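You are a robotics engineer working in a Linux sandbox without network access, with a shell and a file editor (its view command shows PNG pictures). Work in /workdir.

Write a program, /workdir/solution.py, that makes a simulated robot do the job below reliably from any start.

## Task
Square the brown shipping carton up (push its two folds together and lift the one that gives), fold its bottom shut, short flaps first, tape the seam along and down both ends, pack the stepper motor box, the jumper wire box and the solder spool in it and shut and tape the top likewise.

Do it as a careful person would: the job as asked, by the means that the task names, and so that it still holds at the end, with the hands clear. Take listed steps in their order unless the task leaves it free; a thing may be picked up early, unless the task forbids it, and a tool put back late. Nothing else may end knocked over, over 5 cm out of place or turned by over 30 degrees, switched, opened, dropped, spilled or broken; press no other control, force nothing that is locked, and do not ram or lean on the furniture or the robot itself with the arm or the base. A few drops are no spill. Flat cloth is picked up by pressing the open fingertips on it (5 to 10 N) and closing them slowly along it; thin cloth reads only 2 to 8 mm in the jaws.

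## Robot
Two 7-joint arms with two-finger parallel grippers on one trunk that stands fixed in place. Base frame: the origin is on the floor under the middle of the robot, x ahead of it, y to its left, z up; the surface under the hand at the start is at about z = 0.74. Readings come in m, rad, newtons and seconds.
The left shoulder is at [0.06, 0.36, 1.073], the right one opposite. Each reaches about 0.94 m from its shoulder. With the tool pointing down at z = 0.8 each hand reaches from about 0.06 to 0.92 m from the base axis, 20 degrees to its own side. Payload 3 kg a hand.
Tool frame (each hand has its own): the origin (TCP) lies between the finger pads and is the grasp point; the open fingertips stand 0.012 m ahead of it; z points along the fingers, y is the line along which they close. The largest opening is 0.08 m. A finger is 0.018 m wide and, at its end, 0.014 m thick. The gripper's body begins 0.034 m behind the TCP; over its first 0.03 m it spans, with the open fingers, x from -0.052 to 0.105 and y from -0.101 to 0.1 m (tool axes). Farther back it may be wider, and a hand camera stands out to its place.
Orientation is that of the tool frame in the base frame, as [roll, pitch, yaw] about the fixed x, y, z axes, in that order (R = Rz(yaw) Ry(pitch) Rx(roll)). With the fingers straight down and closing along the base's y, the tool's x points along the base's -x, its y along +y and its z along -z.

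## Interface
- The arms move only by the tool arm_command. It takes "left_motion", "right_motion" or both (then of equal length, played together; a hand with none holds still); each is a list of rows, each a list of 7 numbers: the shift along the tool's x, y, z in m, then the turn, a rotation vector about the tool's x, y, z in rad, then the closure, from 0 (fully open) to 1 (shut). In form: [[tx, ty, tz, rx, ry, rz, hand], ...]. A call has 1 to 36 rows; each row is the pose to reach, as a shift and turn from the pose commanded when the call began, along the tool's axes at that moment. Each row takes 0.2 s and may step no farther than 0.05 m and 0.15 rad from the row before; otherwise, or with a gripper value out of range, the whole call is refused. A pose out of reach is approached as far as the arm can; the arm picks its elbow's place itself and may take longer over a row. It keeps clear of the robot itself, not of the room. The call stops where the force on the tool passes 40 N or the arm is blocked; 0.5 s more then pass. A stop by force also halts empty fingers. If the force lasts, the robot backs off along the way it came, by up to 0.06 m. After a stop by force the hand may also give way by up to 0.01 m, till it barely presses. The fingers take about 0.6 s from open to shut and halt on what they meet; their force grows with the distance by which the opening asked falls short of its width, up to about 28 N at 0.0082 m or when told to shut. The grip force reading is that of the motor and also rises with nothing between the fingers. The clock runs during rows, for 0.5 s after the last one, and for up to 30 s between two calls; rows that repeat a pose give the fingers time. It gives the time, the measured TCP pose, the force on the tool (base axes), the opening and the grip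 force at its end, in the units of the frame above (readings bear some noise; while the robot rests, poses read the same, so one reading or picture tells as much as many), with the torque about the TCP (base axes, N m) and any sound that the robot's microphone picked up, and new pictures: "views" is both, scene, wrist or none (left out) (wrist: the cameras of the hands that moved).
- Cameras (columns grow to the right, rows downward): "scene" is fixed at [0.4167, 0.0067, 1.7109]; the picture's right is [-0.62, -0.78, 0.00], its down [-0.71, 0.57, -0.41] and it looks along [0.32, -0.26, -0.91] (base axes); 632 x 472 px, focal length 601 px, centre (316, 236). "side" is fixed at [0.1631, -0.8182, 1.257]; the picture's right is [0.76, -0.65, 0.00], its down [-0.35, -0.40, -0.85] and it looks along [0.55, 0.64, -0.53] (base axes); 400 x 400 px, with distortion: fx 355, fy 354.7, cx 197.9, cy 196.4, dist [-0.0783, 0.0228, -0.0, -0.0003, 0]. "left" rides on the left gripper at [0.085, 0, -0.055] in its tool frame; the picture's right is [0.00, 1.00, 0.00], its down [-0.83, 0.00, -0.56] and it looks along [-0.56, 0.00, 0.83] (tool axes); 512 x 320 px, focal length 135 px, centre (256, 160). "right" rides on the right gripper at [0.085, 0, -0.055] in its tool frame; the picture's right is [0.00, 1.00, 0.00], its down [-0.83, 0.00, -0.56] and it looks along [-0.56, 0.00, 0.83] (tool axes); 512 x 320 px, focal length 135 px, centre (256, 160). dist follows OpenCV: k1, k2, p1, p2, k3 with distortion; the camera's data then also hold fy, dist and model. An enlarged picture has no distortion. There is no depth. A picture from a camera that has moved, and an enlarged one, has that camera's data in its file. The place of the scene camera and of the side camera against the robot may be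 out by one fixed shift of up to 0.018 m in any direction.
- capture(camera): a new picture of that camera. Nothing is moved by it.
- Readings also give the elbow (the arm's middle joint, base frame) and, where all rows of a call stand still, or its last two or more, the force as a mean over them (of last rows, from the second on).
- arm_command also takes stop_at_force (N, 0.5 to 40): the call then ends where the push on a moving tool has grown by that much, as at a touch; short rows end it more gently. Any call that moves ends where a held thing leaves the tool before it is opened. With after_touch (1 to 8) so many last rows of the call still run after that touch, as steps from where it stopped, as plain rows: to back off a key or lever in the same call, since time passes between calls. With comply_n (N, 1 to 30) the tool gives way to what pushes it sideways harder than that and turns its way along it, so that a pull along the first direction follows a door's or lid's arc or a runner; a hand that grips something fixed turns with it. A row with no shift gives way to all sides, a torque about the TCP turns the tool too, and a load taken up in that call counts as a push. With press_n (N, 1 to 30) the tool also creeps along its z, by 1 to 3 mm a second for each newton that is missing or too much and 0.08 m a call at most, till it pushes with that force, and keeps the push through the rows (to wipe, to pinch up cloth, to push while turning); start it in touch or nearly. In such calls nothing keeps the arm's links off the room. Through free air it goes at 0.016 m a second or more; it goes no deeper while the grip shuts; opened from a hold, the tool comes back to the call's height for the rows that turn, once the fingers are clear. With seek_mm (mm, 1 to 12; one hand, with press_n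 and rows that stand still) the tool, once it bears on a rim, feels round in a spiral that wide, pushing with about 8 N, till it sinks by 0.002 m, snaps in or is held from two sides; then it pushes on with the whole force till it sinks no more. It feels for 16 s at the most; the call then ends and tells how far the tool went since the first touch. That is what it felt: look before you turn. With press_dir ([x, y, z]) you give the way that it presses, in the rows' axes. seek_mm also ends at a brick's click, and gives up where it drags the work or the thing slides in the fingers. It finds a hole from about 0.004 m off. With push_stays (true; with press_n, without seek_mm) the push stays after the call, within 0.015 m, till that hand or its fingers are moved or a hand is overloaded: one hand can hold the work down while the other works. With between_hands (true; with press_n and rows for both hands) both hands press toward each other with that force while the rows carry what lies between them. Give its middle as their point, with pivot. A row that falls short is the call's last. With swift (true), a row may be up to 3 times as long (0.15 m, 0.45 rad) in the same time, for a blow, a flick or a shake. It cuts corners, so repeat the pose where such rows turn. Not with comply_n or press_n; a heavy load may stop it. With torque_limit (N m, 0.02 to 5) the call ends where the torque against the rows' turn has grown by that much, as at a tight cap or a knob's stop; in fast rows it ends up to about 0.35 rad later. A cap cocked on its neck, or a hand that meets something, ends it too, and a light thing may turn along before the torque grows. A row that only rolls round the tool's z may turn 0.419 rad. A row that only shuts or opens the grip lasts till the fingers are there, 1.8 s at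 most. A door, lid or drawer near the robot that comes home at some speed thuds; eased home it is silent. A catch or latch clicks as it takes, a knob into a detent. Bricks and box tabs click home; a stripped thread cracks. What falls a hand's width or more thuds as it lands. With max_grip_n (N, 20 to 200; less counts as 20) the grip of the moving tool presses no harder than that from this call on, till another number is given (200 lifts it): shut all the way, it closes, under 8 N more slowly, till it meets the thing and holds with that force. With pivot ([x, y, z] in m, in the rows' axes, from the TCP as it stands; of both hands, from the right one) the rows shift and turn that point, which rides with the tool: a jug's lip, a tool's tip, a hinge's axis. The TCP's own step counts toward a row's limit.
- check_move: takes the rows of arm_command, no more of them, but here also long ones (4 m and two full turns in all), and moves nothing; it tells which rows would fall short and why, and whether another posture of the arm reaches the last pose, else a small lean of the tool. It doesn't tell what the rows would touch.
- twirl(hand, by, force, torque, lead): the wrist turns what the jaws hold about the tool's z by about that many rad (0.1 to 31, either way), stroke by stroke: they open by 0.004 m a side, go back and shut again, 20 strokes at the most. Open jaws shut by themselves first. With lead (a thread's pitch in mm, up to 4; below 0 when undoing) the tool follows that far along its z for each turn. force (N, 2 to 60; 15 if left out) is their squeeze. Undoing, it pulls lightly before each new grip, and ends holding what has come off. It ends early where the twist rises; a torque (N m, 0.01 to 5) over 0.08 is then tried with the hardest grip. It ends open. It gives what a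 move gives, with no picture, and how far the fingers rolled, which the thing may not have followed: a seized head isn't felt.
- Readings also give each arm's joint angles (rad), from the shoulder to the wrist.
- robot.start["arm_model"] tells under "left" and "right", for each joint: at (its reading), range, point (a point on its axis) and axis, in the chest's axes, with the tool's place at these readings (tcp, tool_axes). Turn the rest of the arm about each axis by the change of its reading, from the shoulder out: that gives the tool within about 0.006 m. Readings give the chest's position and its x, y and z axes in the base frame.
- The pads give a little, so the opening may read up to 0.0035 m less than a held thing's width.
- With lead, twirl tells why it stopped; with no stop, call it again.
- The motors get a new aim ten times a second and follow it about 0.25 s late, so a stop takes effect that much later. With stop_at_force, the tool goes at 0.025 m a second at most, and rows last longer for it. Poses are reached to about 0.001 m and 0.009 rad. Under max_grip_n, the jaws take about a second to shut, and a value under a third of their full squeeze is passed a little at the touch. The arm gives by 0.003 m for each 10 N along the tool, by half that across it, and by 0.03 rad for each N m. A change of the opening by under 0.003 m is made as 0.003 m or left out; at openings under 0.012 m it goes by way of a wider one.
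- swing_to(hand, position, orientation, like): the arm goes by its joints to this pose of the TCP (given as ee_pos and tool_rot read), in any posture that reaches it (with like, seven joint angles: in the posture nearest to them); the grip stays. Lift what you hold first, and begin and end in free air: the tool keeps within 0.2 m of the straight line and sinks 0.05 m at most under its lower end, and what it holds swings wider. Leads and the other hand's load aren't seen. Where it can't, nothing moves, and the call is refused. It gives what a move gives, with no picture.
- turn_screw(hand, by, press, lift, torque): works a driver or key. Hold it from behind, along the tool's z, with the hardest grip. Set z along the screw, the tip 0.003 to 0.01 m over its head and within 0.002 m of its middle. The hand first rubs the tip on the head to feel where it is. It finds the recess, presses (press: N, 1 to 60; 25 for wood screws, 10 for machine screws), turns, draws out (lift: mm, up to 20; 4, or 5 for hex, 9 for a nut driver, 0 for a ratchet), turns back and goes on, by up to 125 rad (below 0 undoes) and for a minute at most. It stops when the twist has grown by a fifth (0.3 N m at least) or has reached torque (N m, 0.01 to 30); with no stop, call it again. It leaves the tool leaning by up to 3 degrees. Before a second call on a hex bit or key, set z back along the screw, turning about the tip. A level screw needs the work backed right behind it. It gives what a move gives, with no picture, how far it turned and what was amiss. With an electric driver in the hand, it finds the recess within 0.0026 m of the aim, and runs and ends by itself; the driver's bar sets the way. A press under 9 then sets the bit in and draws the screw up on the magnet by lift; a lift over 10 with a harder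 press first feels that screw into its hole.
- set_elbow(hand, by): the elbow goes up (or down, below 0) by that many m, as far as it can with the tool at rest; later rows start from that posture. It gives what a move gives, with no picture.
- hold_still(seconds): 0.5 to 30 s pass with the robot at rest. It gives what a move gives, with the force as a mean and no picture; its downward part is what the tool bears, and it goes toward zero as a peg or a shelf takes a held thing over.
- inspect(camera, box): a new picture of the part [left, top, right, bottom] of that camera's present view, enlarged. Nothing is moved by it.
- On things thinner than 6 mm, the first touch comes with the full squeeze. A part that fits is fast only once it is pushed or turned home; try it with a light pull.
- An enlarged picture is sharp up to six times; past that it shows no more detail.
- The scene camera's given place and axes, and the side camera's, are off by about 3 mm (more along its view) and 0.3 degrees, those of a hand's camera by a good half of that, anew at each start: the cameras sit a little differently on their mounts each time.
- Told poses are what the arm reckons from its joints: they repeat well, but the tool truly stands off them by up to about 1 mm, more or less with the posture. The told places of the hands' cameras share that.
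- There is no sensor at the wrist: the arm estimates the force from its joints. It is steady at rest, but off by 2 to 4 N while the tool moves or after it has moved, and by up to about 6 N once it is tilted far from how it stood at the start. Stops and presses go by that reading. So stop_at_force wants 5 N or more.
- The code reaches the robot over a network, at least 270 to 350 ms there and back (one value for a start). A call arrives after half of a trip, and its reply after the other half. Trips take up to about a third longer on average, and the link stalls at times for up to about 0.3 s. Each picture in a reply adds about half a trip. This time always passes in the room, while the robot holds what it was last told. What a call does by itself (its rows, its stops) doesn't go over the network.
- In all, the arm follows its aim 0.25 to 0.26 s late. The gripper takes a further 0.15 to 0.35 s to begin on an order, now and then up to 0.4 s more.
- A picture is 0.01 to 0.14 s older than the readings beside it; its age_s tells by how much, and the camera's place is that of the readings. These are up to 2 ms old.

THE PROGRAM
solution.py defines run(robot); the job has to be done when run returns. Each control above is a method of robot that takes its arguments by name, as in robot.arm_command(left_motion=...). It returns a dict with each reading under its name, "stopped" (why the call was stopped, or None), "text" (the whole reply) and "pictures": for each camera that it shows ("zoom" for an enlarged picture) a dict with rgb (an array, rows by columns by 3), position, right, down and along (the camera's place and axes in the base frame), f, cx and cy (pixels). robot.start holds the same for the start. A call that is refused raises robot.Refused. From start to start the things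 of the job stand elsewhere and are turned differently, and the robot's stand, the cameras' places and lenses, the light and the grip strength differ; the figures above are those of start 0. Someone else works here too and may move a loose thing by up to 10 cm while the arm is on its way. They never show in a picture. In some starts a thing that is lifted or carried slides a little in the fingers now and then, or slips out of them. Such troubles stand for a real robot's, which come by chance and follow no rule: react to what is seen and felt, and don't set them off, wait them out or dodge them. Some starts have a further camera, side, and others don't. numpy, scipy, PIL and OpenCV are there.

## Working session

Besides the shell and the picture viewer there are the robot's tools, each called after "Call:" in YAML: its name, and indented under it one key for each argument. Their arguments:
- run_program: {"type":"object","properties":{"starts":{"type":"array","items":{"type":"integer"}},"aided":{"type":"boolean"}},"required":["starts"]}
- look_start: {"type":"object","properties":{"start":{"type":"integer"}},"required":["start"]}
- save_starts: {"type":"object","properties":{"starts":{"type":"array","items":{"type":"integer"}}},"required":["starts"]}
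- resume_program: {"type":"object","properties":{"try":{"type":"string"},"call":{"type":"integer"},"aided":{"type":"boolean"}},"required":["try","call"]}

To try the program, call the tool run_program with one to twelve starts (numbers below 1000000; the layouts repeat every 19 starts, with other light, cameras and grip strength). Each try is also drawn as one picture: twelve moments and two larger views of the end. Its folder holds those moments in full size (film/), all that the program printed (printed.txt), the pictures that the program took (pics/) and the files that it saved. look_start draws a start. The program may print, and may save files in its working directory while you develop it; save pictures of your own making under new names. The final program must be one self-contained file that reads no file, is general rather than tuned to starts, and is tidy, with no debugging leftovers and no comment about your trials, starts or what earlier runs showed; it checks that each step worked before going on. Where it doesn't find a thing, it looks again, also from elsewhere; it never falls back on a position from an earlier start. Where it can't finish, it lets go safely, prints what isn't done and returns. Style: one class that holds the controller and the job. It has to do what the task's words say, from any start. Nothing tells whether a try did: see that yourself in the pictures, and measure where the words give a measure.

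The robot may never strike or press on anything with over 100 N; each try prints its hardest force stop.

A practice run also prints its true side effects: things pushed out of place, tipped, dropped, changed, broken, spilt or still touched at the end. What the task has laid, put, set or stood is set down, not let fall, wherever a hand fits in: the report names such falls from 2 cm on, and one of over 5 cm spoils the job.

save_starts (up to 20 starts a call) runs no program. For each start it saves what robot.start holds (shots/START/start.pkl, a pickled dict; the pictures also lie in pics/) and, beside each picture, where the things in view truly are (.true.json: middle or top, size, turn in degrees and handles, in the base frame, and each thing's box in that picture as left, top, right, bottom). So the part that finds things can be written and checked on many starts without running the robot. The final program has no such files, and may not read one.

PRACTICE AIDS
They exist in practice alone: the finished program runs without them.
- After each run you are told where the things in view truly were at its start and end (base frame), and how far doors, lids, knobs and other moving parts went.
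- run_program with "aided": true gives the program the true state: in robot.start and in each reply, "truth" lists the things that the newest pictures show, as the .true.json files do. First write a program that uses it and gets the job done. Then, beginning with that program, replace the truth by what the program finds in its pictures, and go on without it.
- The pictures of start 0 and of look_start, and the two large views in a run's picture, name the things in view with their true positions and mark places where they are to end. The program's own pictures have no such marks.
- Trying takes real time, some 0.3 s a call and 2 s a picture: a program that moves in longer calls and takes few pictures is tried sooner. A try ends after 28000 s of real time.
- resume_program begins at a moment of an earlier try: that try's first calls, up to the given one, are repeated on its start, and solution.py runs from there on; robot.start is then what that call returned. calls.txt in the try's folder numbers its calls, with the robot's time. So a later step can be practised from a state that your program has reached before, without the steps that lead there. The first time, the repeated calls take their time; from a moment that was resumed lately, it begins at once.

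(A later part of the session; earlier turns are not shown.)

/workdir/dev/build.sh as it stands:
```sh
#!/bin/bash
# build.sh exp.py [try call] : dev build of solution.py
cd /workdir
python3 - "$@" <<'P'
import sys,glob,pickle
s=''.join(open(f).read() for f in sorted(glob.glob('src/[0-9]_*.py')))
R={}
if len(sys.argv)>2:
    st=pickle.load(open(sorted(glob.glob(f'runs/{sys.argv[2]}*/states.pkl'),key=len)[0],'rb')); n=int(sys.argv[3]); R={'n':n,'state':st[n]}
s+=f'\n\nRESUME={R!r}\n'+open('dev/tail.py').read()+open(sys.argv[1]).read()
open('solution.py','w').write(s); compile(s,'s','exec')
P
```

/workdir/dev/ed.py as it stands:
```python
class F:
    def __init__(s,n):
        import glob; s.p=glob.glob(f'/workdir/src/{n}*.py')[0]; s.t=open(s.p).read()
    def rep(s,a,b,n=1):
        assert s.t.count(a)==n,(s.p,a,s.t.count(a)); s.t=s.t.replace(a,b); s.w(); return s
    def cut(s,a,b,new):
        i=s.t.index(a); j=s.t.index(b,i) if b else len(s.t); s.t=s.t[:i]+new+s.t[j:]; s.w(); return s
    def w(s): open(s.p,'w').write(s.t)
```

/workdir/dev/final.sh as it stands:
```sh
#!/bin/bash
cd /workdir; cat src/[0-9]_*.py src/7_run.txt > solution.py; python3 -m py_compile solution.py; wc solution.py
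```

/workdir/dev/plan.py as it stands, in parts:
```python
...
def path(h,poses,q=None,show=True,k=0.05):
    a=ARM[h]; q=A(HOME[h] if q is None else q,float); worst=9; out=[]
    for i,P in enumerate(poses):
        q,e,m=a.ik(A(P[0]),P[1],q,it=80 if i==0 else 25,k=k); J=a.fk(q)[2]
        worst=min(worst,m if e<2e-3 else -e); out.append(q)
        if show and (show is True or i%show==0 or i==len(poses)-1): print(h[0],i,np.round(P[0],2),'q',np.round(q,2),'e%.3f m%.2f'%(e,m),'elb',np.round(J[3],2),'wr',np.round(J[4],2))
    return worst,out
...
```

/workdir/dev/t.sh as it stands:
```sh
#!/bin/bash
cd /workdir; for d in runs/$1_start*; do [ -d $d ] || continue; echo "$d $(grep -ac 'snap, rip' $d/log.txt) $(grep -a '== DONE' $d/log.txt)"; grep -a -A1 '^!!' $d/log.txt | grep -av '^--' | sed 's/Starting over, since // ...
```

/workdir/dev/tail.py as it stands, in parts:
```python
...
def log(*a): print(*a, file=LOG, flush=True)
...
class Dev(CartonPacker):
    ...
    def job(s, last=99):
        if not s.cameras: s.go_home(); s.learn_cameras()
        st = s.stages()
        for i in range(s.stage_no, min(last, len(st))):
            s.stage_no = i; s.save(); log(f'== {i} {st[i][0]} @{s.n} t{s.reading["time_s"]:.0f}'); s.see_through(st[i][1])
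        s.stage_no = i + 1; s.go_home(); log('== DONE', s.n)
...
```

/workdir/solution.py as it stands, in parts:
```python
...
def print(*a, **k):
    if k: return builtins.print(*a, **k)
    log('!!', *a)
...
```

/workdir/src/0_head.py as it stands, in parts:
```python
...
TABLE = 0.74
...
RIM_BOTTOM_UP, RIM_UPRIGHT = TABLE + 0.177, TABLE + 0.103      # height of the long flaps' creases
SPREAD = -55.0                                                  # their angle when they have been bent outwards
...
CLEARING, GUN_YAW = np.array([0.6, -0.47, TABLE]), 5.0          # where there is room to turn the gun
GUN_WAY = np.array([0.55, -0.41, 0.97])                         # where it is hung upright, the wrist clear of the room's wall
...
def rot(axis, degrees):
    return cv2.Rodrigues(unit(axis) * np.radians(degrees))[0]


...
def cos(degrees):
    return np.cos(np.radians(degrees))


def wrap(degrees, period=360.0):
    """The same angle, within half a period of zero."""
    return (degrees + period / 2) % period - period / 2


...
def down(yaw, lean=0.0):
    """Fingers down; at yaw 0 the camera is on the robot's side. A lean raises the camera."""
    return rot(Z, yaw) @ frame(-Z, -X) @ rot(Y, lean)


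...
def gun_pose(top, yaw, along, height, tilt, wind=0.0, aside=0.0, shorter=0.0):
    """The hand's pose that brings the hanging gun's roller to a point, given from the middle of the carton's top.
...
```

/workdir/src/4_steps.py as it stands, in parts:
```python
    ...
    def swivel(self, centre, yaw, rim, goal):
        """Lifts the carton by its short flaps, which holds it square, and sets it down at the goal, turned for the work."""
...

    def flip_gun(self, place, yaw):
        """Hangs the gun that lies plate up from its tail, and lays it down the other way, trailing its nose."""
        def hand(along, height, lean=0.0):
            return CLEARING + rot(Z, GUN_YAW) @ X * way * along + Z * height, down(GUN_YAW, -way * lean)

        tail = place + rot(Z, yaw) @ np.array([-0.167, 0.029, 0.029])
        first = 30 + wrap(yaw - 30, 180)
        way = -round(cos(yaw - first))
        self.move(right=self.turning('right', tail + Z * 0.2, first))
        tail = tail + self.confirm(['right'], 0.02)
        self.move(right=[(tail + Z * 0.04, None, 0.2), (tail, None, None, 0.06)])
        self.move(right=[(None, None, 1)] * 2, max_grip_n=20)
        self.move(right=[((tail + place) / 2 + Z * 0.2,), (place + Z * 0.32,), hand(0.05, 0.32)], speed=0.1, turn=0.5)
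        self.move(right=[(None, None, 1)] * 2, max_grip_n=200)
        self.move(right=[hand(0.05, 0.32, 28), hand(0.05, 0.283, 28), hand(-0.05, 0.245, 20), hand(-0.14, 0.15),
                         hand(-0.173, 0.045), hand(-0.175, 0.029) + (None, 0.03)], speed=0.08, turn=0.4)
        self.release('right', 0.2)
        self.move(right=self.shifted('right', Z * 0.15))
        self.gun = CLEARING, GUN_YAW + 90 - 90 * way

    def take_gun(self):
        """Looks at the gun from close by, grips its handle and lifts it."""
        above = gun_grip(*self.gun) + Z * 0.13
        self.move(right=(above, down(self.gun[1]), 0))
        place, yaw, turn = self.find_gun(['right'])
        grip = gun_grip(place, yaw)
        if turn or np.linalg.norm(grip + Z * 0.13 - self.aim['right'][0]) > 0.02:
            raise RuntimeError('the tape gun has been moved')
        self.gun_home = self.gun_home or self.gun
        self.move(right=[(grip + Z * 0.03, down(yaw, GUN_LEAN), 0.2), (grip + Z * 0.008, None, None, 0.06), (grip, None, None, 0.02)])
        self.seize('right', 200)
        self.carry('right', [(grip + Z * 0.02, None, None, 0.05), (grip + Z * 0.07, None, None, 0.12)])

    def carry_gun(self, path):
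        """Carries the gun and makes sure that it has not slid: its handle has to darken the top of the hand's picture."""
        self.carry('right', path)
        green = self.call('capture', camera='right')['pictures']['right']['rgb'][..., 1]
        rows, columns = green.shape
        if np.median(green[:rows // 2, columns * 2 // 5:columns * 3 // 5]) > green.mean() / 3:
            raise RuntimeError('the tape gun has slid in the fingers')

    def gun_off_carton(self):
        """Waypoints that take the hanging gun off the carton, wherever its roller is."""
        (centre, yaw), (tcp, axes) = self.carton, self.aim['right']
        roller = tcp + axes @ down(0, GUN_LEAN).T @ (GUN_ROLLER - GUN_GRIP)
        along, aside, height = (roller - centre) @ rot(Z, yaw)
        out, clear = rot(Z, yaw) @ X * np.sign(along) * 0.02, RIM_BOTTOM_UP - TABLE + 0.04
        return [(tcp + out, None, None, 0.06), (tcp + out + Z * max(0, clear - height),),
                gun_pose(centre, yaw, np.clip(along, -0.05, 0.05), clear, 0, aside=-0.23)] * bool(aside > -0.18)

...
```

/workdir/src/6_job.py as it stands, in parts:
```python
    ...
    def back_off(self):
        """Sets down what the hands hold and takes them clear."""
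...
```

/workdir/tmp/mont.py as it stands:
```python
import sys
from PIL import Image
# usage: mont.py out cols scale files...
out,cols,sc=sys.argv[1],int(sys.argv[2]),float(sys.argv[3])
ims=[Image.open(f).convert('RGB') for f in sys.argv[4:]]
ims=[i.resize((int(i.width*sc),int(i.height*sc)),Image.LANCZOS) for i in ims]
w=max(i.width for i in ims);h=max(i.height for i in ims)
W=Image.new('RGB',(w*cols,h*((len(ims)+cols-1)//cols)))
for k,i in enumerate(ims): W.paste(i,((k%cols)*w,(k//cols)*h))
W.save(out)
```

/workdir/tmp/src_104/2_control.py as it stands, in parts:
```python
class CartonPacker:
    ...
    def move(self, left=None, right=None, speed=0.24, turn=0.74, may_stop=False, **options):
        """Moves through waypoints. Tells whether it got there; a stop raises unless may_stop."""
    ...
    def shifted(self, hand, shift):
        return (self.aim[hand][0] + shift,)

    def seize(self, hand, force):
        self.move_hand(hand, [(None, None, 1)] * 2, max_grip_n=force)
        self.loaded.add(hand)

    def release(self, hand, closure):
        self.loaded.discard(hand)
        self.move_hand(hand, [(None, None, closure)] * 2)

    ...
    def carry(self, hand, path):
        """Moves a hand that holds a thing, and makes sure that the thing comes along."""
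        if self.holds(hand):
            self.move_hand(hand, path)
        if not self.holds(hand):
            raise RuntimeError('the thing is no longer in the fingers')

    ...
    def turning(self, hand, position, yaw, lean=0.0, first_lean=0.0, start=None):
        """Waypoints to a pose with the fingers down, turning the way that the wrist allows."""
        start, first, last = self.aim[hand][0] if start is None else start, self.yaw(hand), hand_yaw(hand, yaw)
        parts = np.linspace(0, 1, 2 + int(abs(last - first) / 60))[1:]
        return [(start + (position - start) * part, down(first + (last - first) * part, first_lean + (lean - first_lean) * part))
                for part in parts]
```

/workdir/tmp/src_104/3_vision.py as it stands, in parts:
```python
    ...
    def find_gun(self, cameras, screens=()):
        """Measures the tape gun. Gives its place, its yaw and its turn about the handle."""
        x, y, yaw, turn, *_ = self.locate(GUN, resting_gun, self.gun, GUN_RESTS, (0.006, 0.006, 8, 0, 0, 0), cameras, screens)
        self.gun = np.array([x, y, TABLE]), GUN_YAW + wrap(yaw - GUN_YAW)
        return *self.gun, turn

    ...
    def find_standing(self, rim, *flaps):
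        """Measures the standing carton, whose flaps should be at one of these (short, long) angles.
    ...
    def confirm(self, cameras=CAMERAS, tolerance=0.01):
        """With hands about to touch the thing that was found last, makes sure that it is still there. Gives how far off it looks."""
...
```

```bash
cd /workdir; cat > tmp/e.py <<'P'
import sys; sys.path.insert(0,'dev')
from ed import F
f=F('5')
f.rep("        self.swivel(*self.carton, RIM_UPRIGHT, boxes[0][0])","        self.swivel(*self.find_standing(RIM_UPRIGHT, (0, SPREAD))[:2], RIM_UPRIGHT, boxes[0][0])")
P
python3 tmp/e.py; sed -n '/^#45[0-9] /,/^#48[0-9] /p' runs/089_start33/log.txt | cut -c1-150 | head -32
```

```text
#450 t710 take_gun |r e[-1,0,1] F[-2,1,1]
   m451 meas r q89 (0.665,-0.608,26,0,0,0) d2 tape gun err(1,2,-0.8)
#452 t713 take_gun |r e[0,0,0] F[1,0,2]
#453 t715 seize |r e[-1,0,0] F[0,0,3] gap21.8
#454 t717 take_gun |r e[0,0,0] F[-2,1,-4] gap21.8
   gunsit 74.0 36
!! Starting over, since a move was cut short (stopped in row 29 (right hand): the held thing left the tool; the commanded pose is now the measured one
#455 t724 carry_gun |r e[0,0,0] F[-2,-1,0] gap0.0 heard: thud stopped in row 29 (right hand): the held thing left the tool; the commanded pose is now 
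#456 t728 back_off |l e[0,0,-3] F[1,-1,0] |r e[0,0,-1] F[-2,-1,1]
#457 t730 go_home |l e[1,0,-2] F[0,-1,0] |r e[1,-1,-1] F[-3,0,2]
#458 t732 go_home |l e[0,0,0] F[-1,0,0]
#459 t734 go_home |r e[0,0,-1] F[0,0,-1]
   m461 meas sr q0 (0.936,-0.366,-97,90,6,0) d363 tape gun
#462 t738 locate |r e[1,0,-1] F[0,0,-1]
   s463 scene q83 (0.828,-0.133,246,270,23,0) tape gun
   s464 right q0 
   m466 meas sr q81 (0.826,-0.133,245,270,23,0) d2 tape gun
!! Starting over, since a move was cut short (a pose is out of reach).
#467 t744 topple_gun |r e[0,0,0] F[-1,1,2] right hand out of reach (row 10: the arm is stretched; short by 0.005 m and 0.017 rad)
#468 t746 back_off |l e[1,0,0] F[0,-1,1] |r e[0,0,0] F[-2,0,1] right hand out of reach (row 4: the arm is stretched; short by 0.023 m and 0.0 rad)
#469 t749 go_home |r e[1,1,1] F[-1,1,2]
#470 t752 go_home |r e[1,1,-1] F[0,1,2]
   m472 meas sr q81 (0.826,-0.133,-115,270,23,0) d0 tape gun
!! Starting over, since a move was cut short (a pose is out of reach).
#473 t757 topple_gun |r e[0,0,0] F[-2,0,-1] right hand out of reach (row 10: the arm is stretched; short by 0.006 m and 0.017 rad)
#474 t759 back_off |l e[0,0,0] F[1,0,0] |r e[0,0,0] F[0,0,1] right hand out of reach (row 4: the arm is stretched; short by 0.023 m and 0.0 rad)
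#475 t762 go_home |r e[0,-1,1] F[-1,1,0]
#476 t764 go_home |r e[1,1,0] F[0,2,0]
   m478 meas sr q81 (0.826,-0.133,-115,270,23,0) d0 tape gun
!! Starting over, since a move was cut short (a pose is out of reach).
#479 t769 topple_gun |r e[0,0,0] F[-1,1,0] right hand out of reach (row 10: the arm is stretched; short by 0.006 m and 0.017 rad)
#480 t771 back_off |l e[0,0,0] F[0,0,0] |r e[0,0,0] F[0,1,-1] right hand out of reach (row 4: the arm is stretched; short by 0.023 m and 0.0 rad)
```

```bash
cd /workdir; cat > dev/w1.py <<'P'
def main(b): b.job(b.stage_no + 1)
P
dev/build.sh dev/w1.py 089_start33 459
```

```text
(no output)
```

Call:
resume_program:
  try: "089_start33"
  call: 459
  aided: true

```text
start 33: the program ran to its end; ended at 1038 s after 151 calls; force stops 2, the hardest at 41 N; side effects: none; picture: runs/107_start33/film.png
truly, at the start (base frame, m): stepper motor box middle [0.578, -0.057, 0.764], turned 132.0 degrees; brown shipping carton inside top [0.549, -0.263, 0.818], turned -138.0 degrees; jumper wire box middle [0.704, 0.034, 0.755], turned -46.0 degrees; solder spool middle [0.488, -0.085, 0.755], turned -142.0 degrees; brown shipping carton back wall middle [0.467, -0.396, 0.751], turned to 178.0 degrees (shut 90.0, open 0.0); brown shipping carton back top flap middle [0.526, -0.462, 0.751], turned to 0.0 degrees (shut 90.0, open 0.0); brown shipping carton back bottom flap middle [0.408, -0.329, 0.751], turned to 0.0 degrees (shut 90.0, open 0.0); brown shipping carton left wall middle [0.605, -0.273, 0.748], turned to 2.0 degrees (shut 90.0, open 0.0); brown shipping carton front top flap middle [0.638, -0.363, 0.742], turned to 0.0 degrees (shut 90.0, open 0.0); brown shipping carton left top flap middle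 [0.662, -0.336, 0.748], turned to 0.0 degrees (shut 90.0, open 0.0); brown shipping carton front bottom flap middle [0.52, -0.23, 0.742], turned to 0.0 degrees (shut 90.0, open 0.0); brown shipping carton right bottom flap middle [0.384, -0.355, 0.744], turned to -0.0 degrees (shut 90.0, open 0.0); brown shipping carton left bottom flap middle [0.549, -0.209, 0.748], turned to 0.0 degrees (shut 90.0, open 0.0); purple resistor block middle [0.612, 0.368, 0.765], turned -90.0 degrees; red tape gun middle [0.64, -0.638, 0.769], turned 27.0 degrees; blue resistor block middle [0.682, 0.368, 0.765], turned -90.0 degrees
truly, at the end (base frame, m): brown shipping carton middle [0.55, 0.029, 0.792], turned 22.0 degrees; stepper motor box middle [0.594, -0.065, 0.797], turned 113.0 degrees; brown shipping carton inside top [0.579, -0.042, 0.748], turned 22.0 degrees; jumper wire box middle [0.58, -0.033, 0.758], turned 22.0 degrees; solder spool middle [0.57, -0.009, 0.788], turned -111.0 degrees; brown shipping carton left top flap middle [0.513, -0.067, 0.837], turned to 93.2 degrees (shut 90.0, open 0.0); brown shipping carton front top flap middle [0.564, -0.006, 0.843], turned to 90.4 degrees (shut 90.0, open 0.0); purple resistor block middle [0.612, 0.368, 0.765], turned -90.0 degrees; brown shipping carton back top flap middle [0.599, -0.075, 0.843], turned to 90.4 degrees (shut 90.0, open 0.0); brown shipping carton left wall middle [0.478, -0.083, 0.792], turned to 87.4 degrees (shut 90.0, open 0.0); transistor block middle [0.612, 0.42, 0.766], turned -90.0 degrees; brown shipping carton back wall middle [0.614, -0.111, 0.792], turned to 92.6 degrees (shut 90.0, open 0.0); blue resistor block middle [0.682, 0.368, 0.765], turned -90.0 degrees; brown shipping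 carton right top flap middle [0.651, -0.015, 0.836], turned to 95.2 degrees (shut 90.0, open 0.0); block holder middle [0.647, 0.42, 0.748], turned -90.0 degrees; capacitor block middle [0.682, 0.42, 0.766], turned -90.0 degrees
truly, parts that move: brown shipping carton back wall turns from 90 (shut) to 0 (open) degrees: 178 at the start, 48.9 to 178 on the way, 92.6 at the end; brown shipping carton back top flap turns from 90 (shut) to 0 (open) degrees: 0 at the start, -109.5 to 90.4 on the way, 90.4 at the end; brown shipping carton back bottom flap turns from 90 (shut) to 0 (open) degrees: 0 at the start, 0 to 90.3 on the way, 90 at the end; brown shipping carton left wall turns from 90 (shut) to 0 (open) degrees: 2 at the start, 2 to 131.1 on the way, 87.4 at the end; brown shipping carton front top flap turns from 90 (shut) to 0 (open) degrees: 0 at the start, -110.3 to 90.4 on the way, 90.4 at the end; brown shipping carton left top flap turns from 90 (shut) to 0 (open) degrees: 0 at the start, 0 to 156.8 on the way, 93.2 at the end; brown shipping carton front bottom flap turns from 90 (shut) to 0 (open) degrees: 0 at the start, 0 to 90.5 on the way, 90 at the end; brown shipping carton right bottom flap turns from 90 (shut) to 0 (open) degrees: -0 at the start, -0 to 153.8 on the way, 89.7 at the end
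```

```bash
cd /workdir; grep -av "go_home\|^   s[0-9]" runs/107_start33/log.txt | sed 's/Starting over, since //; s/a move was cut short (stopped in//; s/; the commanded.*//; s/ stopped in row.*//' | cut -c1-130 | head -75
```

```text
== 13 tape the top @459 t734
   m461 meas sr q0 (0.977,-0.377,-123,90,6,0) d388 tape gun
#462 t738 locate |r e[0,0,0] F[0,0,-1]
   m466 meas sr q80 (0.826,-0.133,245,270,23,0) d1 tape gun
#467 t744 topple_gun |r e[0,0,0] F[-1,-1,0]
   m468 conf r q86 (0.820,-0.128,245,270,23,0) d8 tape gun err(-5,-0,0.2) tilt90 dz17
#469 t746 topple_gun |r e[0,0,0] F[-1,1,1]
#470 t749 topple_gun |r e[0,0,0] F[0,0,1] gap55.4
!!  row 11 (right hand): the held thing left the tool
#471 t752 topple_gun |r e[0,0,0] F[1,2,0]
#472 t754 back_off |l e[0,0,0] F[0,-1,0] |r e[-1,0,0] F[-2,2,0]
   m476 meas sr q73 (0.795,-0.198,-104,270,23,0) d72 tape gun
#477 t762 topple_gun |r e[0,0,0] F[-1,1,-1]
   m478 conf r q90 (0.789,-0.193,-104,270,23,0) d8 tape gun err(-3,-1,0.5) tilt90 dz17
#479 t766 topple_gun |r e[0,0,0] F[-2,1,0]
#480 t768 topple_gun |r e[0,0,1] F[-1,1,3] gap53.8
#481 t776 topple_gun |r e[0,-1,1] F[-1,0,-4] gap53.8
#482 t778 topple_gun |r e[0,0,0] F[-2,-1,-4] gap53.8
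#483 t779 release |r e[0,0,0] F[-1,0,0]
#484 t783 topple_gun |r e[0,0,0] F[-2,2,0]
   m488 meas sr q73 (0.608,-0.476,-185,0,0,0) d10 tape gun err(-4,-3,-0.1)
#489 t793 steer_gun |r e[0,0,0] F[-1,1,1]
   m490 conf r q90 (0.609,-0.475,-185,0,0,0) d2 tape gun err(-3,-2,-0.1)
#491 t796 steer_gun |r e[0,0,0] F[0,1,1]
#492 t799 steer_gun |r e[0,0,0] F[-2,1,3] gap21.8
#493 t807 steer_gun |r e[0,0,0] F[1,-1,1] gap21.8
#494 t808 steer_gun |r e[0,0,0] F[0,-2,0] gap21.8
#495 t810 release |r e[0,0,0] F[0,-2,0]
#496 t811 steer_gun |r e[0,0,0] F[-1,0,1]
   m500 meas sr q74 (0.614,-0.475,4,0,0,0) d5 tape gun err(5,0,-1.3)
   m503 meas slr q94 (0.582,-0.040,22,-2,125,45) d1 standing err(1,1,-0.1) T btf:46 bw:92 ftf:46 ltf:93 rtf:95
#504 t822 hold_flaps_s |l e[0,2,-1] F[0,1,0]
   m507 conf slr q91 (0.582,-0.040,22,-2,125,45) d1 standing err(2,1,-0.1) T btf:46 bw:92 ftf:46 lbf:94 ltf:93 rtf:95
#508 t825 hold_flaps_s |l e[-1,1,0] F[0,0,0]
#509 t828 hold_flaps_s |l e[0,1,5] F[-1,0,11]
#510 t830 take_gun |r e[-1,0,0] F[-1,1,1]
   m511 meas r q88 (0.610,-0.473,5,0,0,0) d4 tape gun err(1,2,-0.4)
#512 t833 take_gun |r e[0,1,1] F[-2,2,2]
#513 t835 seize |r e[0,0,0] F[0,1,1] gap21.8
#514 t838 take_gun |r e[0,0,-1] F[0,0,-4] gap21.8
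#515 t844 carry_gun |r e[1,1,0] F[-2,-1,-4] gap21.8
   gunsit 94.0 37
!! the tape gun has slid in the fingers.
#517 t846 put_gun_back |r e[0,0,0] F[-2,1,1] gap21.8
#518 t848 put_gun_back |r e[0,0,0] F[0,2,5] gap21.8
#519 t849 back_off |r e[0,0,0] F[-2,0,4] gap21.8
#520 t853 back_off |l e[1,-2,-3] F[0,-1,0] |r e[-2,-1,-1] F[-2,0,0]
   m525 meas sr q53 (0.686,-0.307,43,90,6,0) d182 tape gun err(187,137,-168.6) tilt90 dz17
#526 t862 locate |r e[0,0,-1] F[-2,1,1]
   m530 meas sr q55 (0.503,-0.448,218,270,0,0) d3 tape gun err(7,-2,5.9) tilt90 dz17
   m532 meas sr q72 (0.493,-0.448,210,270,23,0) d4 tape gun err(-2,-1,-1.6) tilt90 dz17
#533 t869 topple_gun |r e[0,0,0] F[-1,0,1]
   m534 conf r q81 (0.491,-0.446,210,270,23,0) d3 tape gun err(-4,1,-1.6) tilt90 dz17
#535 t872 topple_gun |r e[0,0,1] F[-1,0,2]
#536 t875 topple_gun |r e[-1,1,1] F[0,-1,2] gap54.2
#537 t880 topple_gun |r e[1,-1,0] F[0,-1,-2] gap54.2
#538 t882 release |r e[0,0,-1] F[-1,0,0]
#539 t886 topple_gun |r e[-1,0,0] F[-2,0,0]
   m543 meas sr q73 (0.600,-0.474,-190,0,0,0) d4 tape gun err(-4,-2,-0.4)
#544 t896 steer_gun |r e[0,0,0] F[-2,2,2]
   m545 conf r q91 (0.601,-0.473,-190,0,0,0) d1 tape gun err(-3,-2,-0.4)
#546 t899 steer_gun |r e[0,-1,0] F[-1,1,2]
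#547 t902 steer_gun |r e[0,-1,0] F[-1,1,0] gap21.8
#548 t910 steer_gun |r e[0,0,-1] F[0,0,0] gap21.8
#549 t912 steer_gun |r e[1,0,0] F[0,0,0] gap21.8
#550 t914 release |r e[1,0,1] F[0,0,-1]
#551 t915 steer_gun |r e[0,0,0] F[0,2,-1]
   m555 meas sr q74 (0.607,-0.474,3,0,0,0) d6 tape gun err(4,-1,-1.7)
   m558 meas slr q94 (0.581,-0.041,23,-2,98,45) d1 standing err(1,1,0.6) T btf:46 bw:92 ftf:46 ltf:93 rtf:95
#559 t927 hold_flaps_s |l e[1,1,1] F[0,0,0]
   m562 conf slr q91 (0.581,-0.040,23,-2,98,45) d1 standing err(1,2,0.6) T btf:46 bw:92 ftf:46 lbf:94 ltf:93 rtf:95
#563 t929 hold_flaps_s |l e[0,1,0] F[0,-1,1]
#564 t932 hold_flaps_s |l e[0,0,5] F[0,1,10]
#565 t934 take_gun |r e[0,1,1] F[-1,1,2]
   m566 meas r q89 (0.605,-0.472,4,0,0,0) d3 tape gun err(2,1,-0.8)
```

```bash
cd /workdir; grep -a "^#51[789]\|^#52[0]" runs/107_start33/log.txt | cut -c1-200; grep -a "^!!" runs/107_start33/log.txt | cut -c1-160; ls runs/107_start33/pics | grep -i "right.png" | tr '\n' ' '; cat dev/pic.py; grep -a -l "has slid" runs/*/log.txt
```

```text
#517 t846 put_gun_back |r e[0,0,0] F[-2,1,1] gap21.8 stopped in row 8 (right hand): the force on the tool passed its limit at 40 N (the readings are from after the stop); the commanded pose is 
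#518 t848 put_gun_back |r e[0,0,0] F[0,2,5] gap21.8 stopped in row 3 (right hand): the force on the tool passed its limit at 41 N (the readings are from after the stop); the commanded pose is 
#519 t849 back_off |r e[0,0,0] F[-2,0,4] gap21.8 stopped in row 1 (right hand): the force on the tool changed by as much as was asked; the commanded pose now lies on the row's line, as far 
#520 t853 back_off |l e[1,-2,-3] F[0,-1,0] |r e[-2,-1,-1] F[-2,0,0]
!! Starting over, since a move was cut short (stopped in row 11 (right hand): the held thing left the tool; the commanded pose is now the measured one).
!! Starting over, since the tape gun has slid in the fingers.
515_right.png 569_right.png 581_right.png 625_right.png 627_right.png import glob,sys,subprocess
"""pic.py run cols scale calls...: montage of the pictures taken by these calls"""
d=sorted(glob.glob(f'/workdir/runs/{sys.argv[1]}*'),key=len)[0]
fs=[f for f in sorted(glob.glob(d+'/pics/*.png')) if not f.split('/')[-1].startswith('000')]
pc=[int(c[0]) for c in (l.split() for l in open(d+'/calls.txt') if l[0].isdigit()) if c[3] in('inspect','capture')]
pc=pc[len(pc)-len(fs):]
subprocess.run(['python3','/workdir/tmp/mont.py','/workdir/tmp/m.png',sys.argv[2],sys.argv[3]]+[fs[pc.index(int(c))] for c in sys.argv[4:]])
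runs/107_start33/log.txt
```

```bash
cd /workdir; ls runs/107_start33/pics | tr '\n' ' ' | cut -c1-400; ls runs/107_start33/film; python3 dev/pic.py 107_start33 2 1 516 570; grep -a "gunsit" runs/0[89]*/log.txt runs/10*/log.txt | awk '$3>20' | cut -c1-60 | head -30
```

```text
511_zoom.json 511_zoom.png 512_zoom.json 512_zoom.png 514_scene.json 514_scene.png 515_right.json 515_right.png 516_zoom.json 516_zoom.png 517_zoom.json 517_zoom.png 519_zoom.json 519_zoom.png 526_zoom.json 526_zoom.png 527_zoom.json 527_zoom.png 529_zoom.json 529_zoom.png 539_zoom.json 539_zoom.png 540_zoom.json 540_zoom.png 542_zoom.json 542_zoom.png 551_zoom.json 551_zoom.png 552_zoom.json 552_
00_0s.png
01_33s.png
02_72s.png
03_111s.png
04_159s.png
05_233s.png
06_364s.png
07_512s.png
08_674s.png
09_778s.png
10_910s.png
11_1038s.png
runs/084_start32/log.txt:   gunsit 81.0 32
runs/084_start32/log.txt:   gunsit 77.0 37
runs/084_start42/log.txt:   gunsit 75.0 31
runs/084_start54/log.txt:   gunsit 89.0 34
runs/089_start33/log.txt:   gunsit 74.0 36
runs/089_start34/log.txt:   gunsit 118.0 50
runs/104_start113/log.txt:   gunsit 76.0 38
runs/104_start99/log.txt:   gunsit 82.0 40
runs/107_start33/log.txt:   gunsit 94.0 37Traceback (most recent call last):
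  File "/workdir/dev/pic.py", line 7, in <module>
    subprocess.run(['python3','/workdir/tmp/mont.py','/workdir/tmp/m.png',sys.argv[2],sys.argv[3]]+[fs[pc.index(int(c))] for c in sys.argv[4:]])
                                                                                                       ~~~~~~~~^^^^^^^^
ValueError: 570 is not in list
```

View /workdir/tmp/m.png

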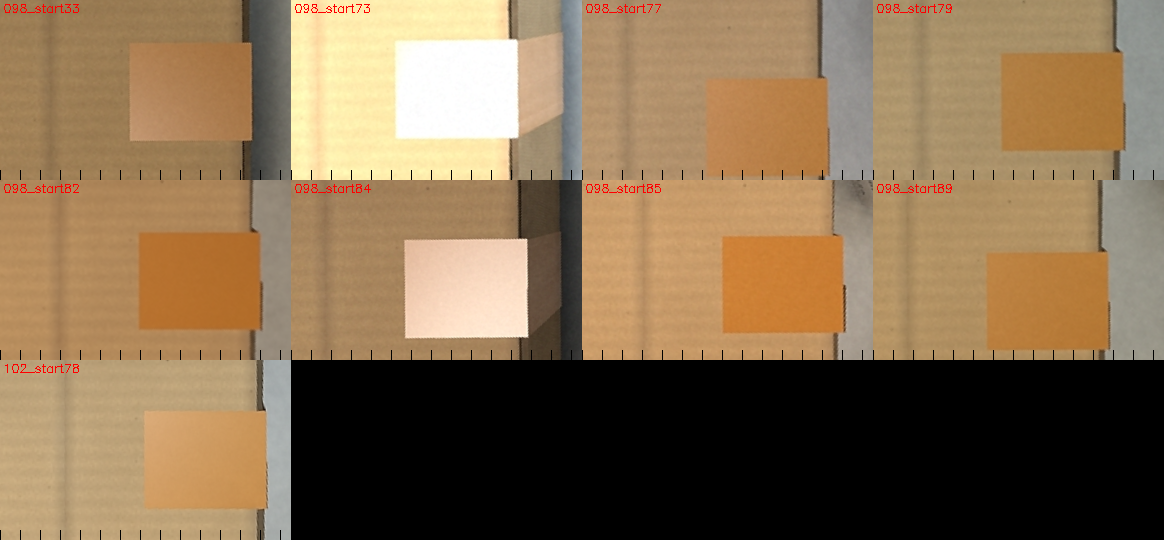

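```bash
cd /workdir; grep -a "capture" runs/107_start33/calls.txt | tail -12 | cut -c1-60 | tr '\n' ';'; ls runs/107_start33/pics | grep "right.png"; python3 tmp/mont.py tmp/m.png 2 1 runs/107_start33/pics/569_right.png runs/107_start33/pics/625_right.png
```

```text
46 38.5 s capture;247 355.1 s capture;248 357.1 s capture;266 386.7 s capture;268 390.4 s capture;463 738.4 s capture;464 739.4 s capture;516 844.0 s capture;527 862.5 s capture;528 863.6 s capture;571 947.7 s capture;573 952.2 s capture;515_right.png
569_right.png
581_right.png
625_right.png
627_right.png
```

View /workdir/tmp/m.png

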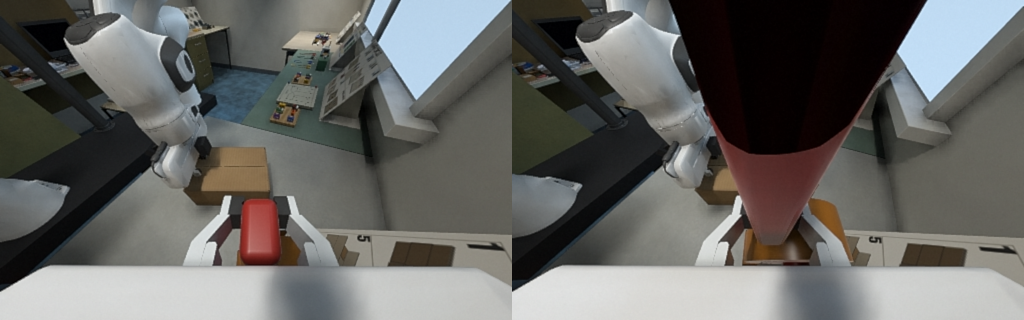

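```bash
cd /workdir; cat > tmp/e.py <<'P'
import sys; sys.path.insert(0,'dev')
from ed import F
f=F('4')
f.cut("    def flip_gun(","    def take_gun(",'''    def flip_gun(self, place, yaw):
        """Hangs the gun that lies plate up from its tail, and lays it down the other way."""
        tail = place + rot(Z, yaw) @ np.array([-0.167, 0.029, 0.029])
        first = 30 + wrap(yaw - 30, 180)
        self.move(right=self.turning('right', tail + Z * 0.2, first))
        tail = tail + self.confirm(['right'], 0.02)
        self.move(right=[(tail + Z * 0.04, None, 0.2), (tail, None, None, 0.06)])
        self.move(right=[(None, None, 1)] * 2, max_grip_n=20)
        self.move(right=[((tail + place) / 2 + Z * 0.2,), (place + Z * 0.32,)], speed=0.1)
        self.lay_hanging_gun(-round(cos(yaw - first)))

    def lay_hanging_gun(self, way):
        """Lays down the gun that hangs by its tail, trailing its nose. That ends away from the robot (way 1) or towards it."""
        def hand(along, height, lean=0.0):
            return CLEARING + rot(Z, GUN_YAW) @ X * way * along + Z * height, down(GUN_YAW, -way * lean)

        self.move(right=hand(0.05, 0.32), speed=0.1, turn=0.5)
        self.move(right=[(None, None, 1)] * 2, max_grip_n=200)
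        self.move(right=[hand(0.05, 0.32, 28), hand(0.05, 0.283, 28), hand(-0.05, 0.245, 20), hand(-0.14, 0.15),
                         hand(-0.173, 0.045), hand(-0.175, 0.029) + (None, 0.03)], speed=0.08, turn=0.4)
        self.release('right', 0.2)
        self.move(right=self.shifted('right', Z * 0.15))
        self.gun = CLEARING, GUN_YAW + 90 - 90 * way

''')
f.rep('''            raise RuntimeError('the tape gun has slid in the fingers')

    def gun_off_carton(self):''','''            self.carry('right', self.gun_off_carton(0.14) + [(GUN_WAY + Z * 0.12,), (None, down(GUN_YAW))])
            self.lay_hanging_gun(1)
            raise RuntimeError('the tape gun has slid in the fingers')

    def gun_off_carton(self, room=0.04):''')
f.rep("RIM_BOTTOM_UP - TABLE + 0.04","RIM_BOTTOM_UP - TABLE + room")
P
python3 tmp/e.py; cat > dev/u2.py <<'P'
def main(b):
    try: b.carry_gun([(None,)])
    except RuntimeError as e: log('!!', e)
    b.back_off(); b.find_gun(['scene', 'right'])
P
dev/build.sh dev/u2.py 107_start33 515
```

```text
(no output)
```

Call:
resume_program:
  try: "107_start33"
  call: 515
  aided: true

```text
start 33: the program ran to its end; ended at 873 s after 11 calls; force stops 0; side effects: none; picture: runs/108_start33/film.png
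truly, at the start (base frame, m): stepper motor box middle [0.578, -0.057, 0.764], turned 132.0 degrees; brown shipping carton inside top [0.549, -0.263, 0.818], turned -138.0 degrees; jumper wire box middle [0.704, 0.034, 0.755], turned -46.0 degrees; solder spool middle [0.488, -0.085, 0.755], turned -142.0 degrees; brown shipping carton back wall middle [0.467, -0.396, 0.751], turned to 178.0 degrees (shut 90.0, open 0.0); brown shipping carton back top flap middle [0.526, -0.462, 0.751], turned to 0.0 degrees (shut 90.0, open 0.0); brown shipping carton back bottom flap middle [0.408, -0.329, 0.751], turned to 0.0 degrees (shut 90.0, open 0.0); brown shipping carton left wall middle [0.605, -0.273, 0.748], turned to 2.0 degrees (shut 90.0, open 0.0); brown shipping carton front top flap middle [0.638, -0.363, 0.742], turned to 0.0 degrees (shut 90.0, open 0.0); brown shipping carton left top flap middle [0.662, -0.336, 0.748], turned to 0.0 degrees (shut 90.0, open 0.0); brown shipping carton front bottom flap middle [0.52, -0.23, 0.742], turned to 0.0 degrees (shut 90.0, open 0.0); brown shipping carton right bottom flap middle [0.384, -0.355, 0.744], turned to -0.0 degrees (shut 90.0, open 0.0); brown shipping carton left bottom flap middle [0.549, -0.209, 0.748], turned to 0.0 degrees (shut 90.0, open 0.0); purple resistor block middle [0.612, 0.368, 0.765], turned -90.0 degrees; red tape gun middle [0.64, -0.638, 0.769], turned 27.0 degrees; blue resistor block middle [0.682, 0.368, 0.765], turned -90.0 degrees
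truly, at the end (base frame, m): brown shipping carton middle [0.548, 0.028, 0.792], turned 22.0 degrees; stepper motor box middle [0.592, -0.066, 0.798], turned 113.0 degrees; jumper wire box middle [0.578, -0.034, 0.759], turned 22.0 degrees; solder spool middle [0.568, -0.01, 0.789], turned -112.0 degrees; red tape gun middle [0.524, -0.363, 0.789], turned 75.0 degrees; brown shipping carton front top flap middle [0.558, 0.003, 0.87], turned to 45.8 degrees (shut 90.0, open 0.0); brown shipping carton back top flap middle [0.601, -0.086, 0.87], turned to 46.1 degrees (shut 90.0, open 0.0); brown shipping carton left top flap middle [0.511, -0.068, 0.837], turned to 93.3 degrees (shut 90.0, open 0.0); purple resistor block middle [0.612, 0.368, 0.765], turned -90.0 degrees; brown shipping carton left wall middle [0.476, -0.083, 0.792], turned to 87.5 degrees (shut 90.0, open 0.0); transistor block middle [0.612, 0.42, 0.766], turned -90.0 degrees; brown shipping carton back wall middle [0.611, -0.112, 0.792], turned to 92.5 degrees (shut 90.0, open 0.0); blue resistor block middle [0.682, 0.368, 0.765], turned -90.0 degrees; brown shipping carton right top flap middle [0.649, -0.016, 0.836], turned to 95.2 degrees (shut 90.0, open 0.0); block holder middle [0.647, 0.42, 0.748], turned -90.0 degrees; capacitor block middle [0.682, 0.42, 0.766], turned -90.0 degrees
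truly, parts that move: brown shipping carton back wall turns from 90 (shut) to 0 (open) degrees: 178 at the start, 92.5 to 178 on the way, 92.5 at the end; brown shipping carton back top flap turns from 90 (shut) to 0 (open) degrees: 0 at the start, 0 to 90.1 on the way, 46.1 at the end; brown shipping carton back bottom flap turns from 90 (shut) to 0 (open) degrees: 0 at the start, 0 to 0 on the way, 0 at the end; brown shipping carton left wall turns from 90 (shut) to 0 (open) degrees: 2 at the start, 2 to 87.5 on the way, 87.5 at the end; brown shipping carton front top flap turns from 90 (shut) to 0 (open) degrees: 0 at the start, 0 to 90.4 on the way, 45.8 at the end; brown shipping carton left top flap turns from 90 (shut) to 0 (open) degrees: 0 at the start, 0 to 93.3 on the way, 93.3 at the end; brown shipping carton front bottom flap turns from 90 (shut) to 0 (open) degrees: 0 at the start, 0 to 90.2 on the way, 90.1 at the end; brown shipping carton right bottom flap turns from 90 (shut) to 0 (open) degrees: -0 at the start, -0 to 89.9 on the way, 89.8 at the end
```

```bash
cd /workdir; cut -c1-190 runs/108_start33/log.txt
```

```text
!! the thing is no longer in the fingers
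#516 t859 back_off |l e[-1,0,1] F[0,0,1] |r e[0,0,0] F[-2,1,0]
#517 t861 go_home |l e[-1,0,0] F[-1,-1,0] |r e[0,0,0] F[-1,0,2]
#518 t863 go_home |l e[0,0,-1] F[0,-1,0]
#519 t866 go_home |r e[1,0,0] F[1,2,0]
   m521 meas sr q0 (0.538,-0.311,-102,90,6,0) d177 tape gun err(7,24,-177.2) tilt90 dz17
#522 t870 locate |r e[0,0,0] F[0,2,0]
   s523 scene q84 (0.534,-0.332,75,270,23,0) tape gun err(1,-1,-0.1) tilt90 dz17
   s524 right q86 (0.535,-0.324,75,270,23,0) tape gun err(2,7,-0.3) tilt90 dz17
   m526 meas sr q82 (0.534,-0.326,75,270,23,0) d3 tape gun err(1,5,-0.1) tilt90 dz17
```

```bash
cd /workdir; cat > dev/u2.py <<'P'
def main(b):
    place, yaw = b.gun
    tail = place + rot(Z, yaw) @ np.array([-0.16, -0.029, 0.029])
    b.move(right=[(tail + Z * 0.13, down(yaw), 0), (tail + Z * 0.04, None, 0.2), (tail, None, None, 0.06)])
    b.seize('right', 20)
    b.move(right=[((tail + place) / 2 + Z * 0.2,), (place + Z * 0.33,)], speed=0.1)
    b.seize('right', 200)
    top = b.carton[0] + Z * (RIM_UPRIGHT - TABLE)
    try: b.carry_gun([(GUN_WAY + Z * 0.12, gun_pose(top, b.carton[1], 0, 0, 0)[1]), gun_pose(top, b.carton[1], 0.05, 0.04, 0, aside=-0.2)])
    except RuntimeError as e: log('!!', e)
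    b.back_off(); b.find_gun(['scene', 'right'])
P
dev/build.sh dev/u2.py 105_start115 439; grep -a "^#43[5-9]\|^#44[01]" runs/105_start115/log.txt | cut -c1-80
```

```text
#438 t716 hold_flaps_s |l e[0,0,0] F[-1,2,2]
#439 t719 hold_flaps_s |l e[1,-1,5] F[-3,0,10]
#440 t721 take_gun |r e[-1,0,0] F[0,0,0]
```

Call:
resume_program:
  try: "105_start115"
  call: 439
  aided: true

```text
start 115: the program ran to its end; ended at 766 s after 18 calls; force stops 0; side effects: none; picture: runs/109_start115/film.png
truly, at the start (base frame, m): stepper motor box middle [0.751, -0.094, 0.764], turned 139.0 degrees; brown shipping carton inside top [0.529, -0.103, 0.818], turned 160.0 degrees; jumper wire box middle [0.696, 0.023, 0.755], turned 73.0 degrees; solder spool middle [0.505, 0.133, 0.755], turned -120.0 degrees; brown shipping carton back bottom flap middle [0.402, -0.011, 0.751], turned to 0.0 degrees (shut 90.0, open 0.0); brown shipping carton right bottom flap middle [0.368, -0.003, 0.744], turned to -0.0 degrees (shut 90.0, open 0.0); brown shipping carton front bottom flap middle [0.543, -0.062, 0.742], turned to 0.0 degrees (shut 90.0, open 0.0); brown shipping carton left top flap middle [0.518, -0.237, 0.748], turned to 0.0 degrees (shut 90.0, open 0.0); brown shipping carton left bottom flap middle [0.575, -0.077, 0.748], turned to 0.0 degrees (shut 90.0, open 0.0); brown shipping carton front top flap middle [0.484, -0.229, 0.742], turned to 0.0 degrees (shut 90.0, open 0.0); brown shipping carton left wall middle [0.547, -0.157, 0.748], turned to 2.0 degrees (shut 90.0, open 0.0); brown shipping carton back wall middle [0.372, -0.095, 0.751], turned to 178.0 degrees (shut 90.0, open 0.0); purple resistor block middle [0.612, 0.468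, 0.765], turned -90.0 degrees; brown shipping carton back top flap middle [0.343, -0.179, 0.751], turned to 0.0 degrees (shut 90.0, open 0.0); blue resistor block middle [0.682, 0.468, 0.765], turned -90.0 degrees; transistor block middle [0.612, 0.52, 0.766], turned -90.0 degrees
truly, at the end (base frame, m): brown shipping carton middle [0.548, 0.035, 0.792], turned 22.0 degrees; stepper motor box middle [0.591, -0.06, 0.797], turned -158.0 degrees; brown shipping carton inside top [0.576, -0.037, 0.748], turned 22.0 degrees; jumper wire box middle [0.577, -0.028, 0.758], turned -158.0 degrees; solder spool middle [0.567, -0.003, 0.788], turned -112.0 degrees; brown shipping carton front top flap middle [0.558, 0.009, 0.87], turned to 45.8 degrees (shut 90.0, open 0.0); red tape gun middle [0.559, -0.457, 0.769], turned 5.0 degrees; brown shipping carton back top flap middle [0.601, -0.08, 0.87], turned to 46.1 degrees (shut 90.0, open 0.0); brown shipping carton left top flap middle [0.51, -0.062, 0.837], turned to 93.7 degrees (shut 90.0, open 0.0); brown shipping carton left wall middle [0.476, -0.077, 0.792], turned to 87.5 degrees (shut 90.0, open 0.0); brown shipping carton back wall middle [0.611, -0.106, 0.792], turned to 92.5 degrees (shut 90.0, open 0.0); brown shipping carton right top flap middle [0.648, -0.009, 0.835], turned to 95.8 degrees (shut 90.0, open 0.0); purple resistor block middle [0.612, 0.468, 0.765], turned -90.0 degrees; brown shipping carton left bottom flap middle [0.51, -0.062, 0.745], turned to 89.7 degrees (shut 90.0, open 0.0); brown shipping carton front bottom flap middle [0.562, -0.001, 0.742], turned to 90.0 degrees (shut 90.0, open 0.0); transistor block middle [0.612, 0.52, 0.766], turned -90.0 degrees
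truly, parts that move: brown shipping carton back bottom flap turns from 90 (shut) to 0 (open) degrees: 0 at the start, 0 to 90.2 on the way, 90 at the end; brown shipping carton right bottom flap turns from 90 (shut) to 0 (open) degrees: -0 at the start, -0 to 94 on the way, 94 at the end; brown shipping carton front bottom flap turns from 90 (shut) to 0 (open) degrees: 0 at the start, 0 to 90.3 on the way, 90 at the end; brown shipping carton left top flap turns from 90 (shut) to 0 (open) degrees: 0 at the start, 0 to 157.6 on the way, 93.7 at the end; brown shipping carton left bottom flap turns from 90 (shut) to 0 (open) degrees: 0 at the start, 0 to 89.9 on the way, 89.7 at the end; brown shipping carton front top flap turns from 90 (shut) to 0 (open) degrees: 0 at the start, -55.9 to 90.4 on the way, 45.8 at the end; brown shipping carton left wall turns from 90 (shut) to 0 (open) degrees: 2 at the start, 2 to 87.5 on the way, 87.5 at the end; brown shipping carton back wall turns from 90 (shut) to 0 (open) degrees: 178 at the start, 92.5 to 178 on the way, 92.5 at the end
```

```bash
cd /workdir; cut -c1-190 runs/109_start115/log.txt
```

```text
#440 t721 main |r e[0,0,0] F[1,0,2]
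#441 t724 seize |r e[0,0,0] F[2,-1,0] gap22.5
#442 t730 main |r e[0,0,0] F[1,-1,-3] gap21.9
#443 t731 seize |r e[0,0,0] F[1,-2,-4] gap21.9
#444 t736 carry_gun |r e[-1,-3,6] F[-1,-8,9] gap26.4
#446 t741 carry_gun |r e[0,-1,0] F[2,0,-3] gap21.9
#447 t743 lay_hanging_ |r e[0,-1,0] F[0,0,-4] gap21.9
#448 t744 lay_hanging_ |r e[-1,-1,0] F[1,0,-4] gap21.9
#449 t752 lay_hanging_ |r e[0,0,3] F[0,-2,6] gap21.9
#450 t755 release |r e[0,0,4] F[1,0,1]
   gunsit 82.0 40
!! the tape gun has slid in the fingers
#451 t756 lay_hanging_ |r e[0,0,0] F[2,0,0]
#452 t760 back_off |l e[0,0,0] F[-1,1,1] |r e[-1,0,0] F[1,-1,0]
#453 t762 go_home |l e[0,0,-1] F[-3,0,0] |r e[0,0,-1] F[0,-2,0]
#454 t764 go_home |l e[0,0,0] F[0,1,2]
#455 t765 go_home |r e[0,0,1] F[1,-1,-1]
   m457 meas sr q84 (0.594,-0.446,4,0,0,0) d25 tape gun err(5,-4,-0.6)
```

```bash
cd /workdir; dev/final.sh; python3 -m pyflakes solution.py 2>&1 | head; python3 - <<'P'
import re,ast
s=open('/workdir/solution.py').read()
L=s.split('\n')
print('max',max(map(len,L)),[(i+1,len(l)) for i,l in enumerate(L) if len(l)>132])
t=ast.parse(s)
names=[n.name for n in ast.walk(t) if isinstance(n,ast.FunctionDef)]
for n in t.body:
    if isinstance(n,ast.Assign): names+= [x.id for x in ast.walk(n.targets[0]) if isinstance(x,ast.Name)]
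print([n for n in names if len(re.findall(r'\b'+n+r'\b',s))<2])
print([a for a in set(re.findall(r'self\.(\w+)',s)) if len(re.findall(r'\b'+a+r'\b',s))<3 and a not in names])
print([ (i+1) for i in range(len(L)-2) if not L[i] and not L[i+1] and (not L[i+2] or L[i+2].startswith(' '))])
P
grep -n "#" solution.py | grep -v "# ---" | cut -c1-160 | sed 's/  */ /g' | grep -o "^[0-9]*:\|#.*" | paste - - | cut -c1-130
```

```text
 1436 10096 81327 solution.py
python3.13: No module named pyflakes
max 146 [(147, 138), (209, 136), (387, 146), (456, 134), (548, 134), (689, 133), (960, 134), (1220, 140), (1327, 134), (1387, 135)]
['__init__']
[]
[373, 374]
16:	# The carton, measured between the middles of its walls (m).
19:	# height of the long flaps' creases
20:	# their angle when they have been bent outwards
22:	# The tape gun lying on its plate: origin in the middle of its roll, x towards the roller.
24:	# of the hand, so that the handle's tail bears against it
25:	# turn about the handle, pitch, height
27:	# where there is room to turn the gun
28:	# where it is hung upright, the wrist clear of the room's wall
29:	# the roller's way on an end wall, which stops short of its middle
31:	# The things to pack: size along the jaws, between them and upwards; the turn that leaves them alike.
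36:	# the likeness from which a thing counts as seen
37:	# They are stacked in the carton's middle, the only part that a hand can reach down into:
38:	# place across the carton, height of what they stand on, lean of the hand.
43:	# The hand, and where both arms work well together.
45:	# as balls, in its own axes
52:	# N per m that the arm gives
55:	# the right elbow bends no further
56:	# body, spread flaps
57:	# where things are sought
58:	# the instruction card leans beyond this corner
239:	# in a list of parts: those after it hide those before it
252:	# From close by the things lie in the hand's shadow, where only their hues tell.
608:	# the hand's camera is enough where the other one is dazzled
1233:	# the stepper box has its colours in common with the others
1238:	# Each stage first looks. It tells True if it sees its work done, and otherwise works on it.
```

```bash
cd /workdir; for n in 147 209 387 456 548 689 960 1220 1327 1387; do sed -n "${n}p" solution.py; done
```

```text
    return UPPER_ARM + FOREARM - spans[0], np.array([wrist + (elbow - wrist) * part + aside for part in (0, 0.2) for aside in (0, bulge)])
    far, near = (arm_in('right', *gun_pose(centre + Z * (rim - TABLE), yaw, *pose))[0] for pose in ((0.148, 0.03, 16), (-0.129, 0, 72)))
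        self.sought = self.found = self.flat = self.lying = self.carton = self.gun = self.gun_home = self.taken = self.brought = self.taped = None
        return all(np.linalg.norm(told - aimed) < limit for told, aimed, limit in zip(self.pose(hand), self.aim[hand], (0.004, 0.04)))
                tool += [block((0.03, 0.108), (-0.045, 0.045), (-0.08, -0.03)), block((-0.055, 0.055), (-0.055, 0.055), (-0.3, -0.1))]
        """With hands about to touch the thing that was found last, makes sure that it is still there. Gives how far off it looks."""
        self.move(right=[(grip + Z * 0.03, down(yaw, GUN_LEAN), 0.2), (grip + Z * 0.008, None, None, 0.06), (grip, None, None, 0.02)])
        self.carry('left', [(above,)] + self.turning('left', np.r_[tcp[:2], CARRY_HEIGHT], self.carton[1] - 90, lean, self.taken[2], above))
        if self.taped == rim and (np.linalg.norm(self.gun[0] - self.gun_home[0]) > 0.025 or abs(self.gun[1] - self.gun_home[1]) > 15):
                ('turn it bottom up', self.turn_bottom_up), ('line it up', partial(self.line_up, TAPING_PLACE, RIM_BOTTOM_UP, (0, 0))),
```

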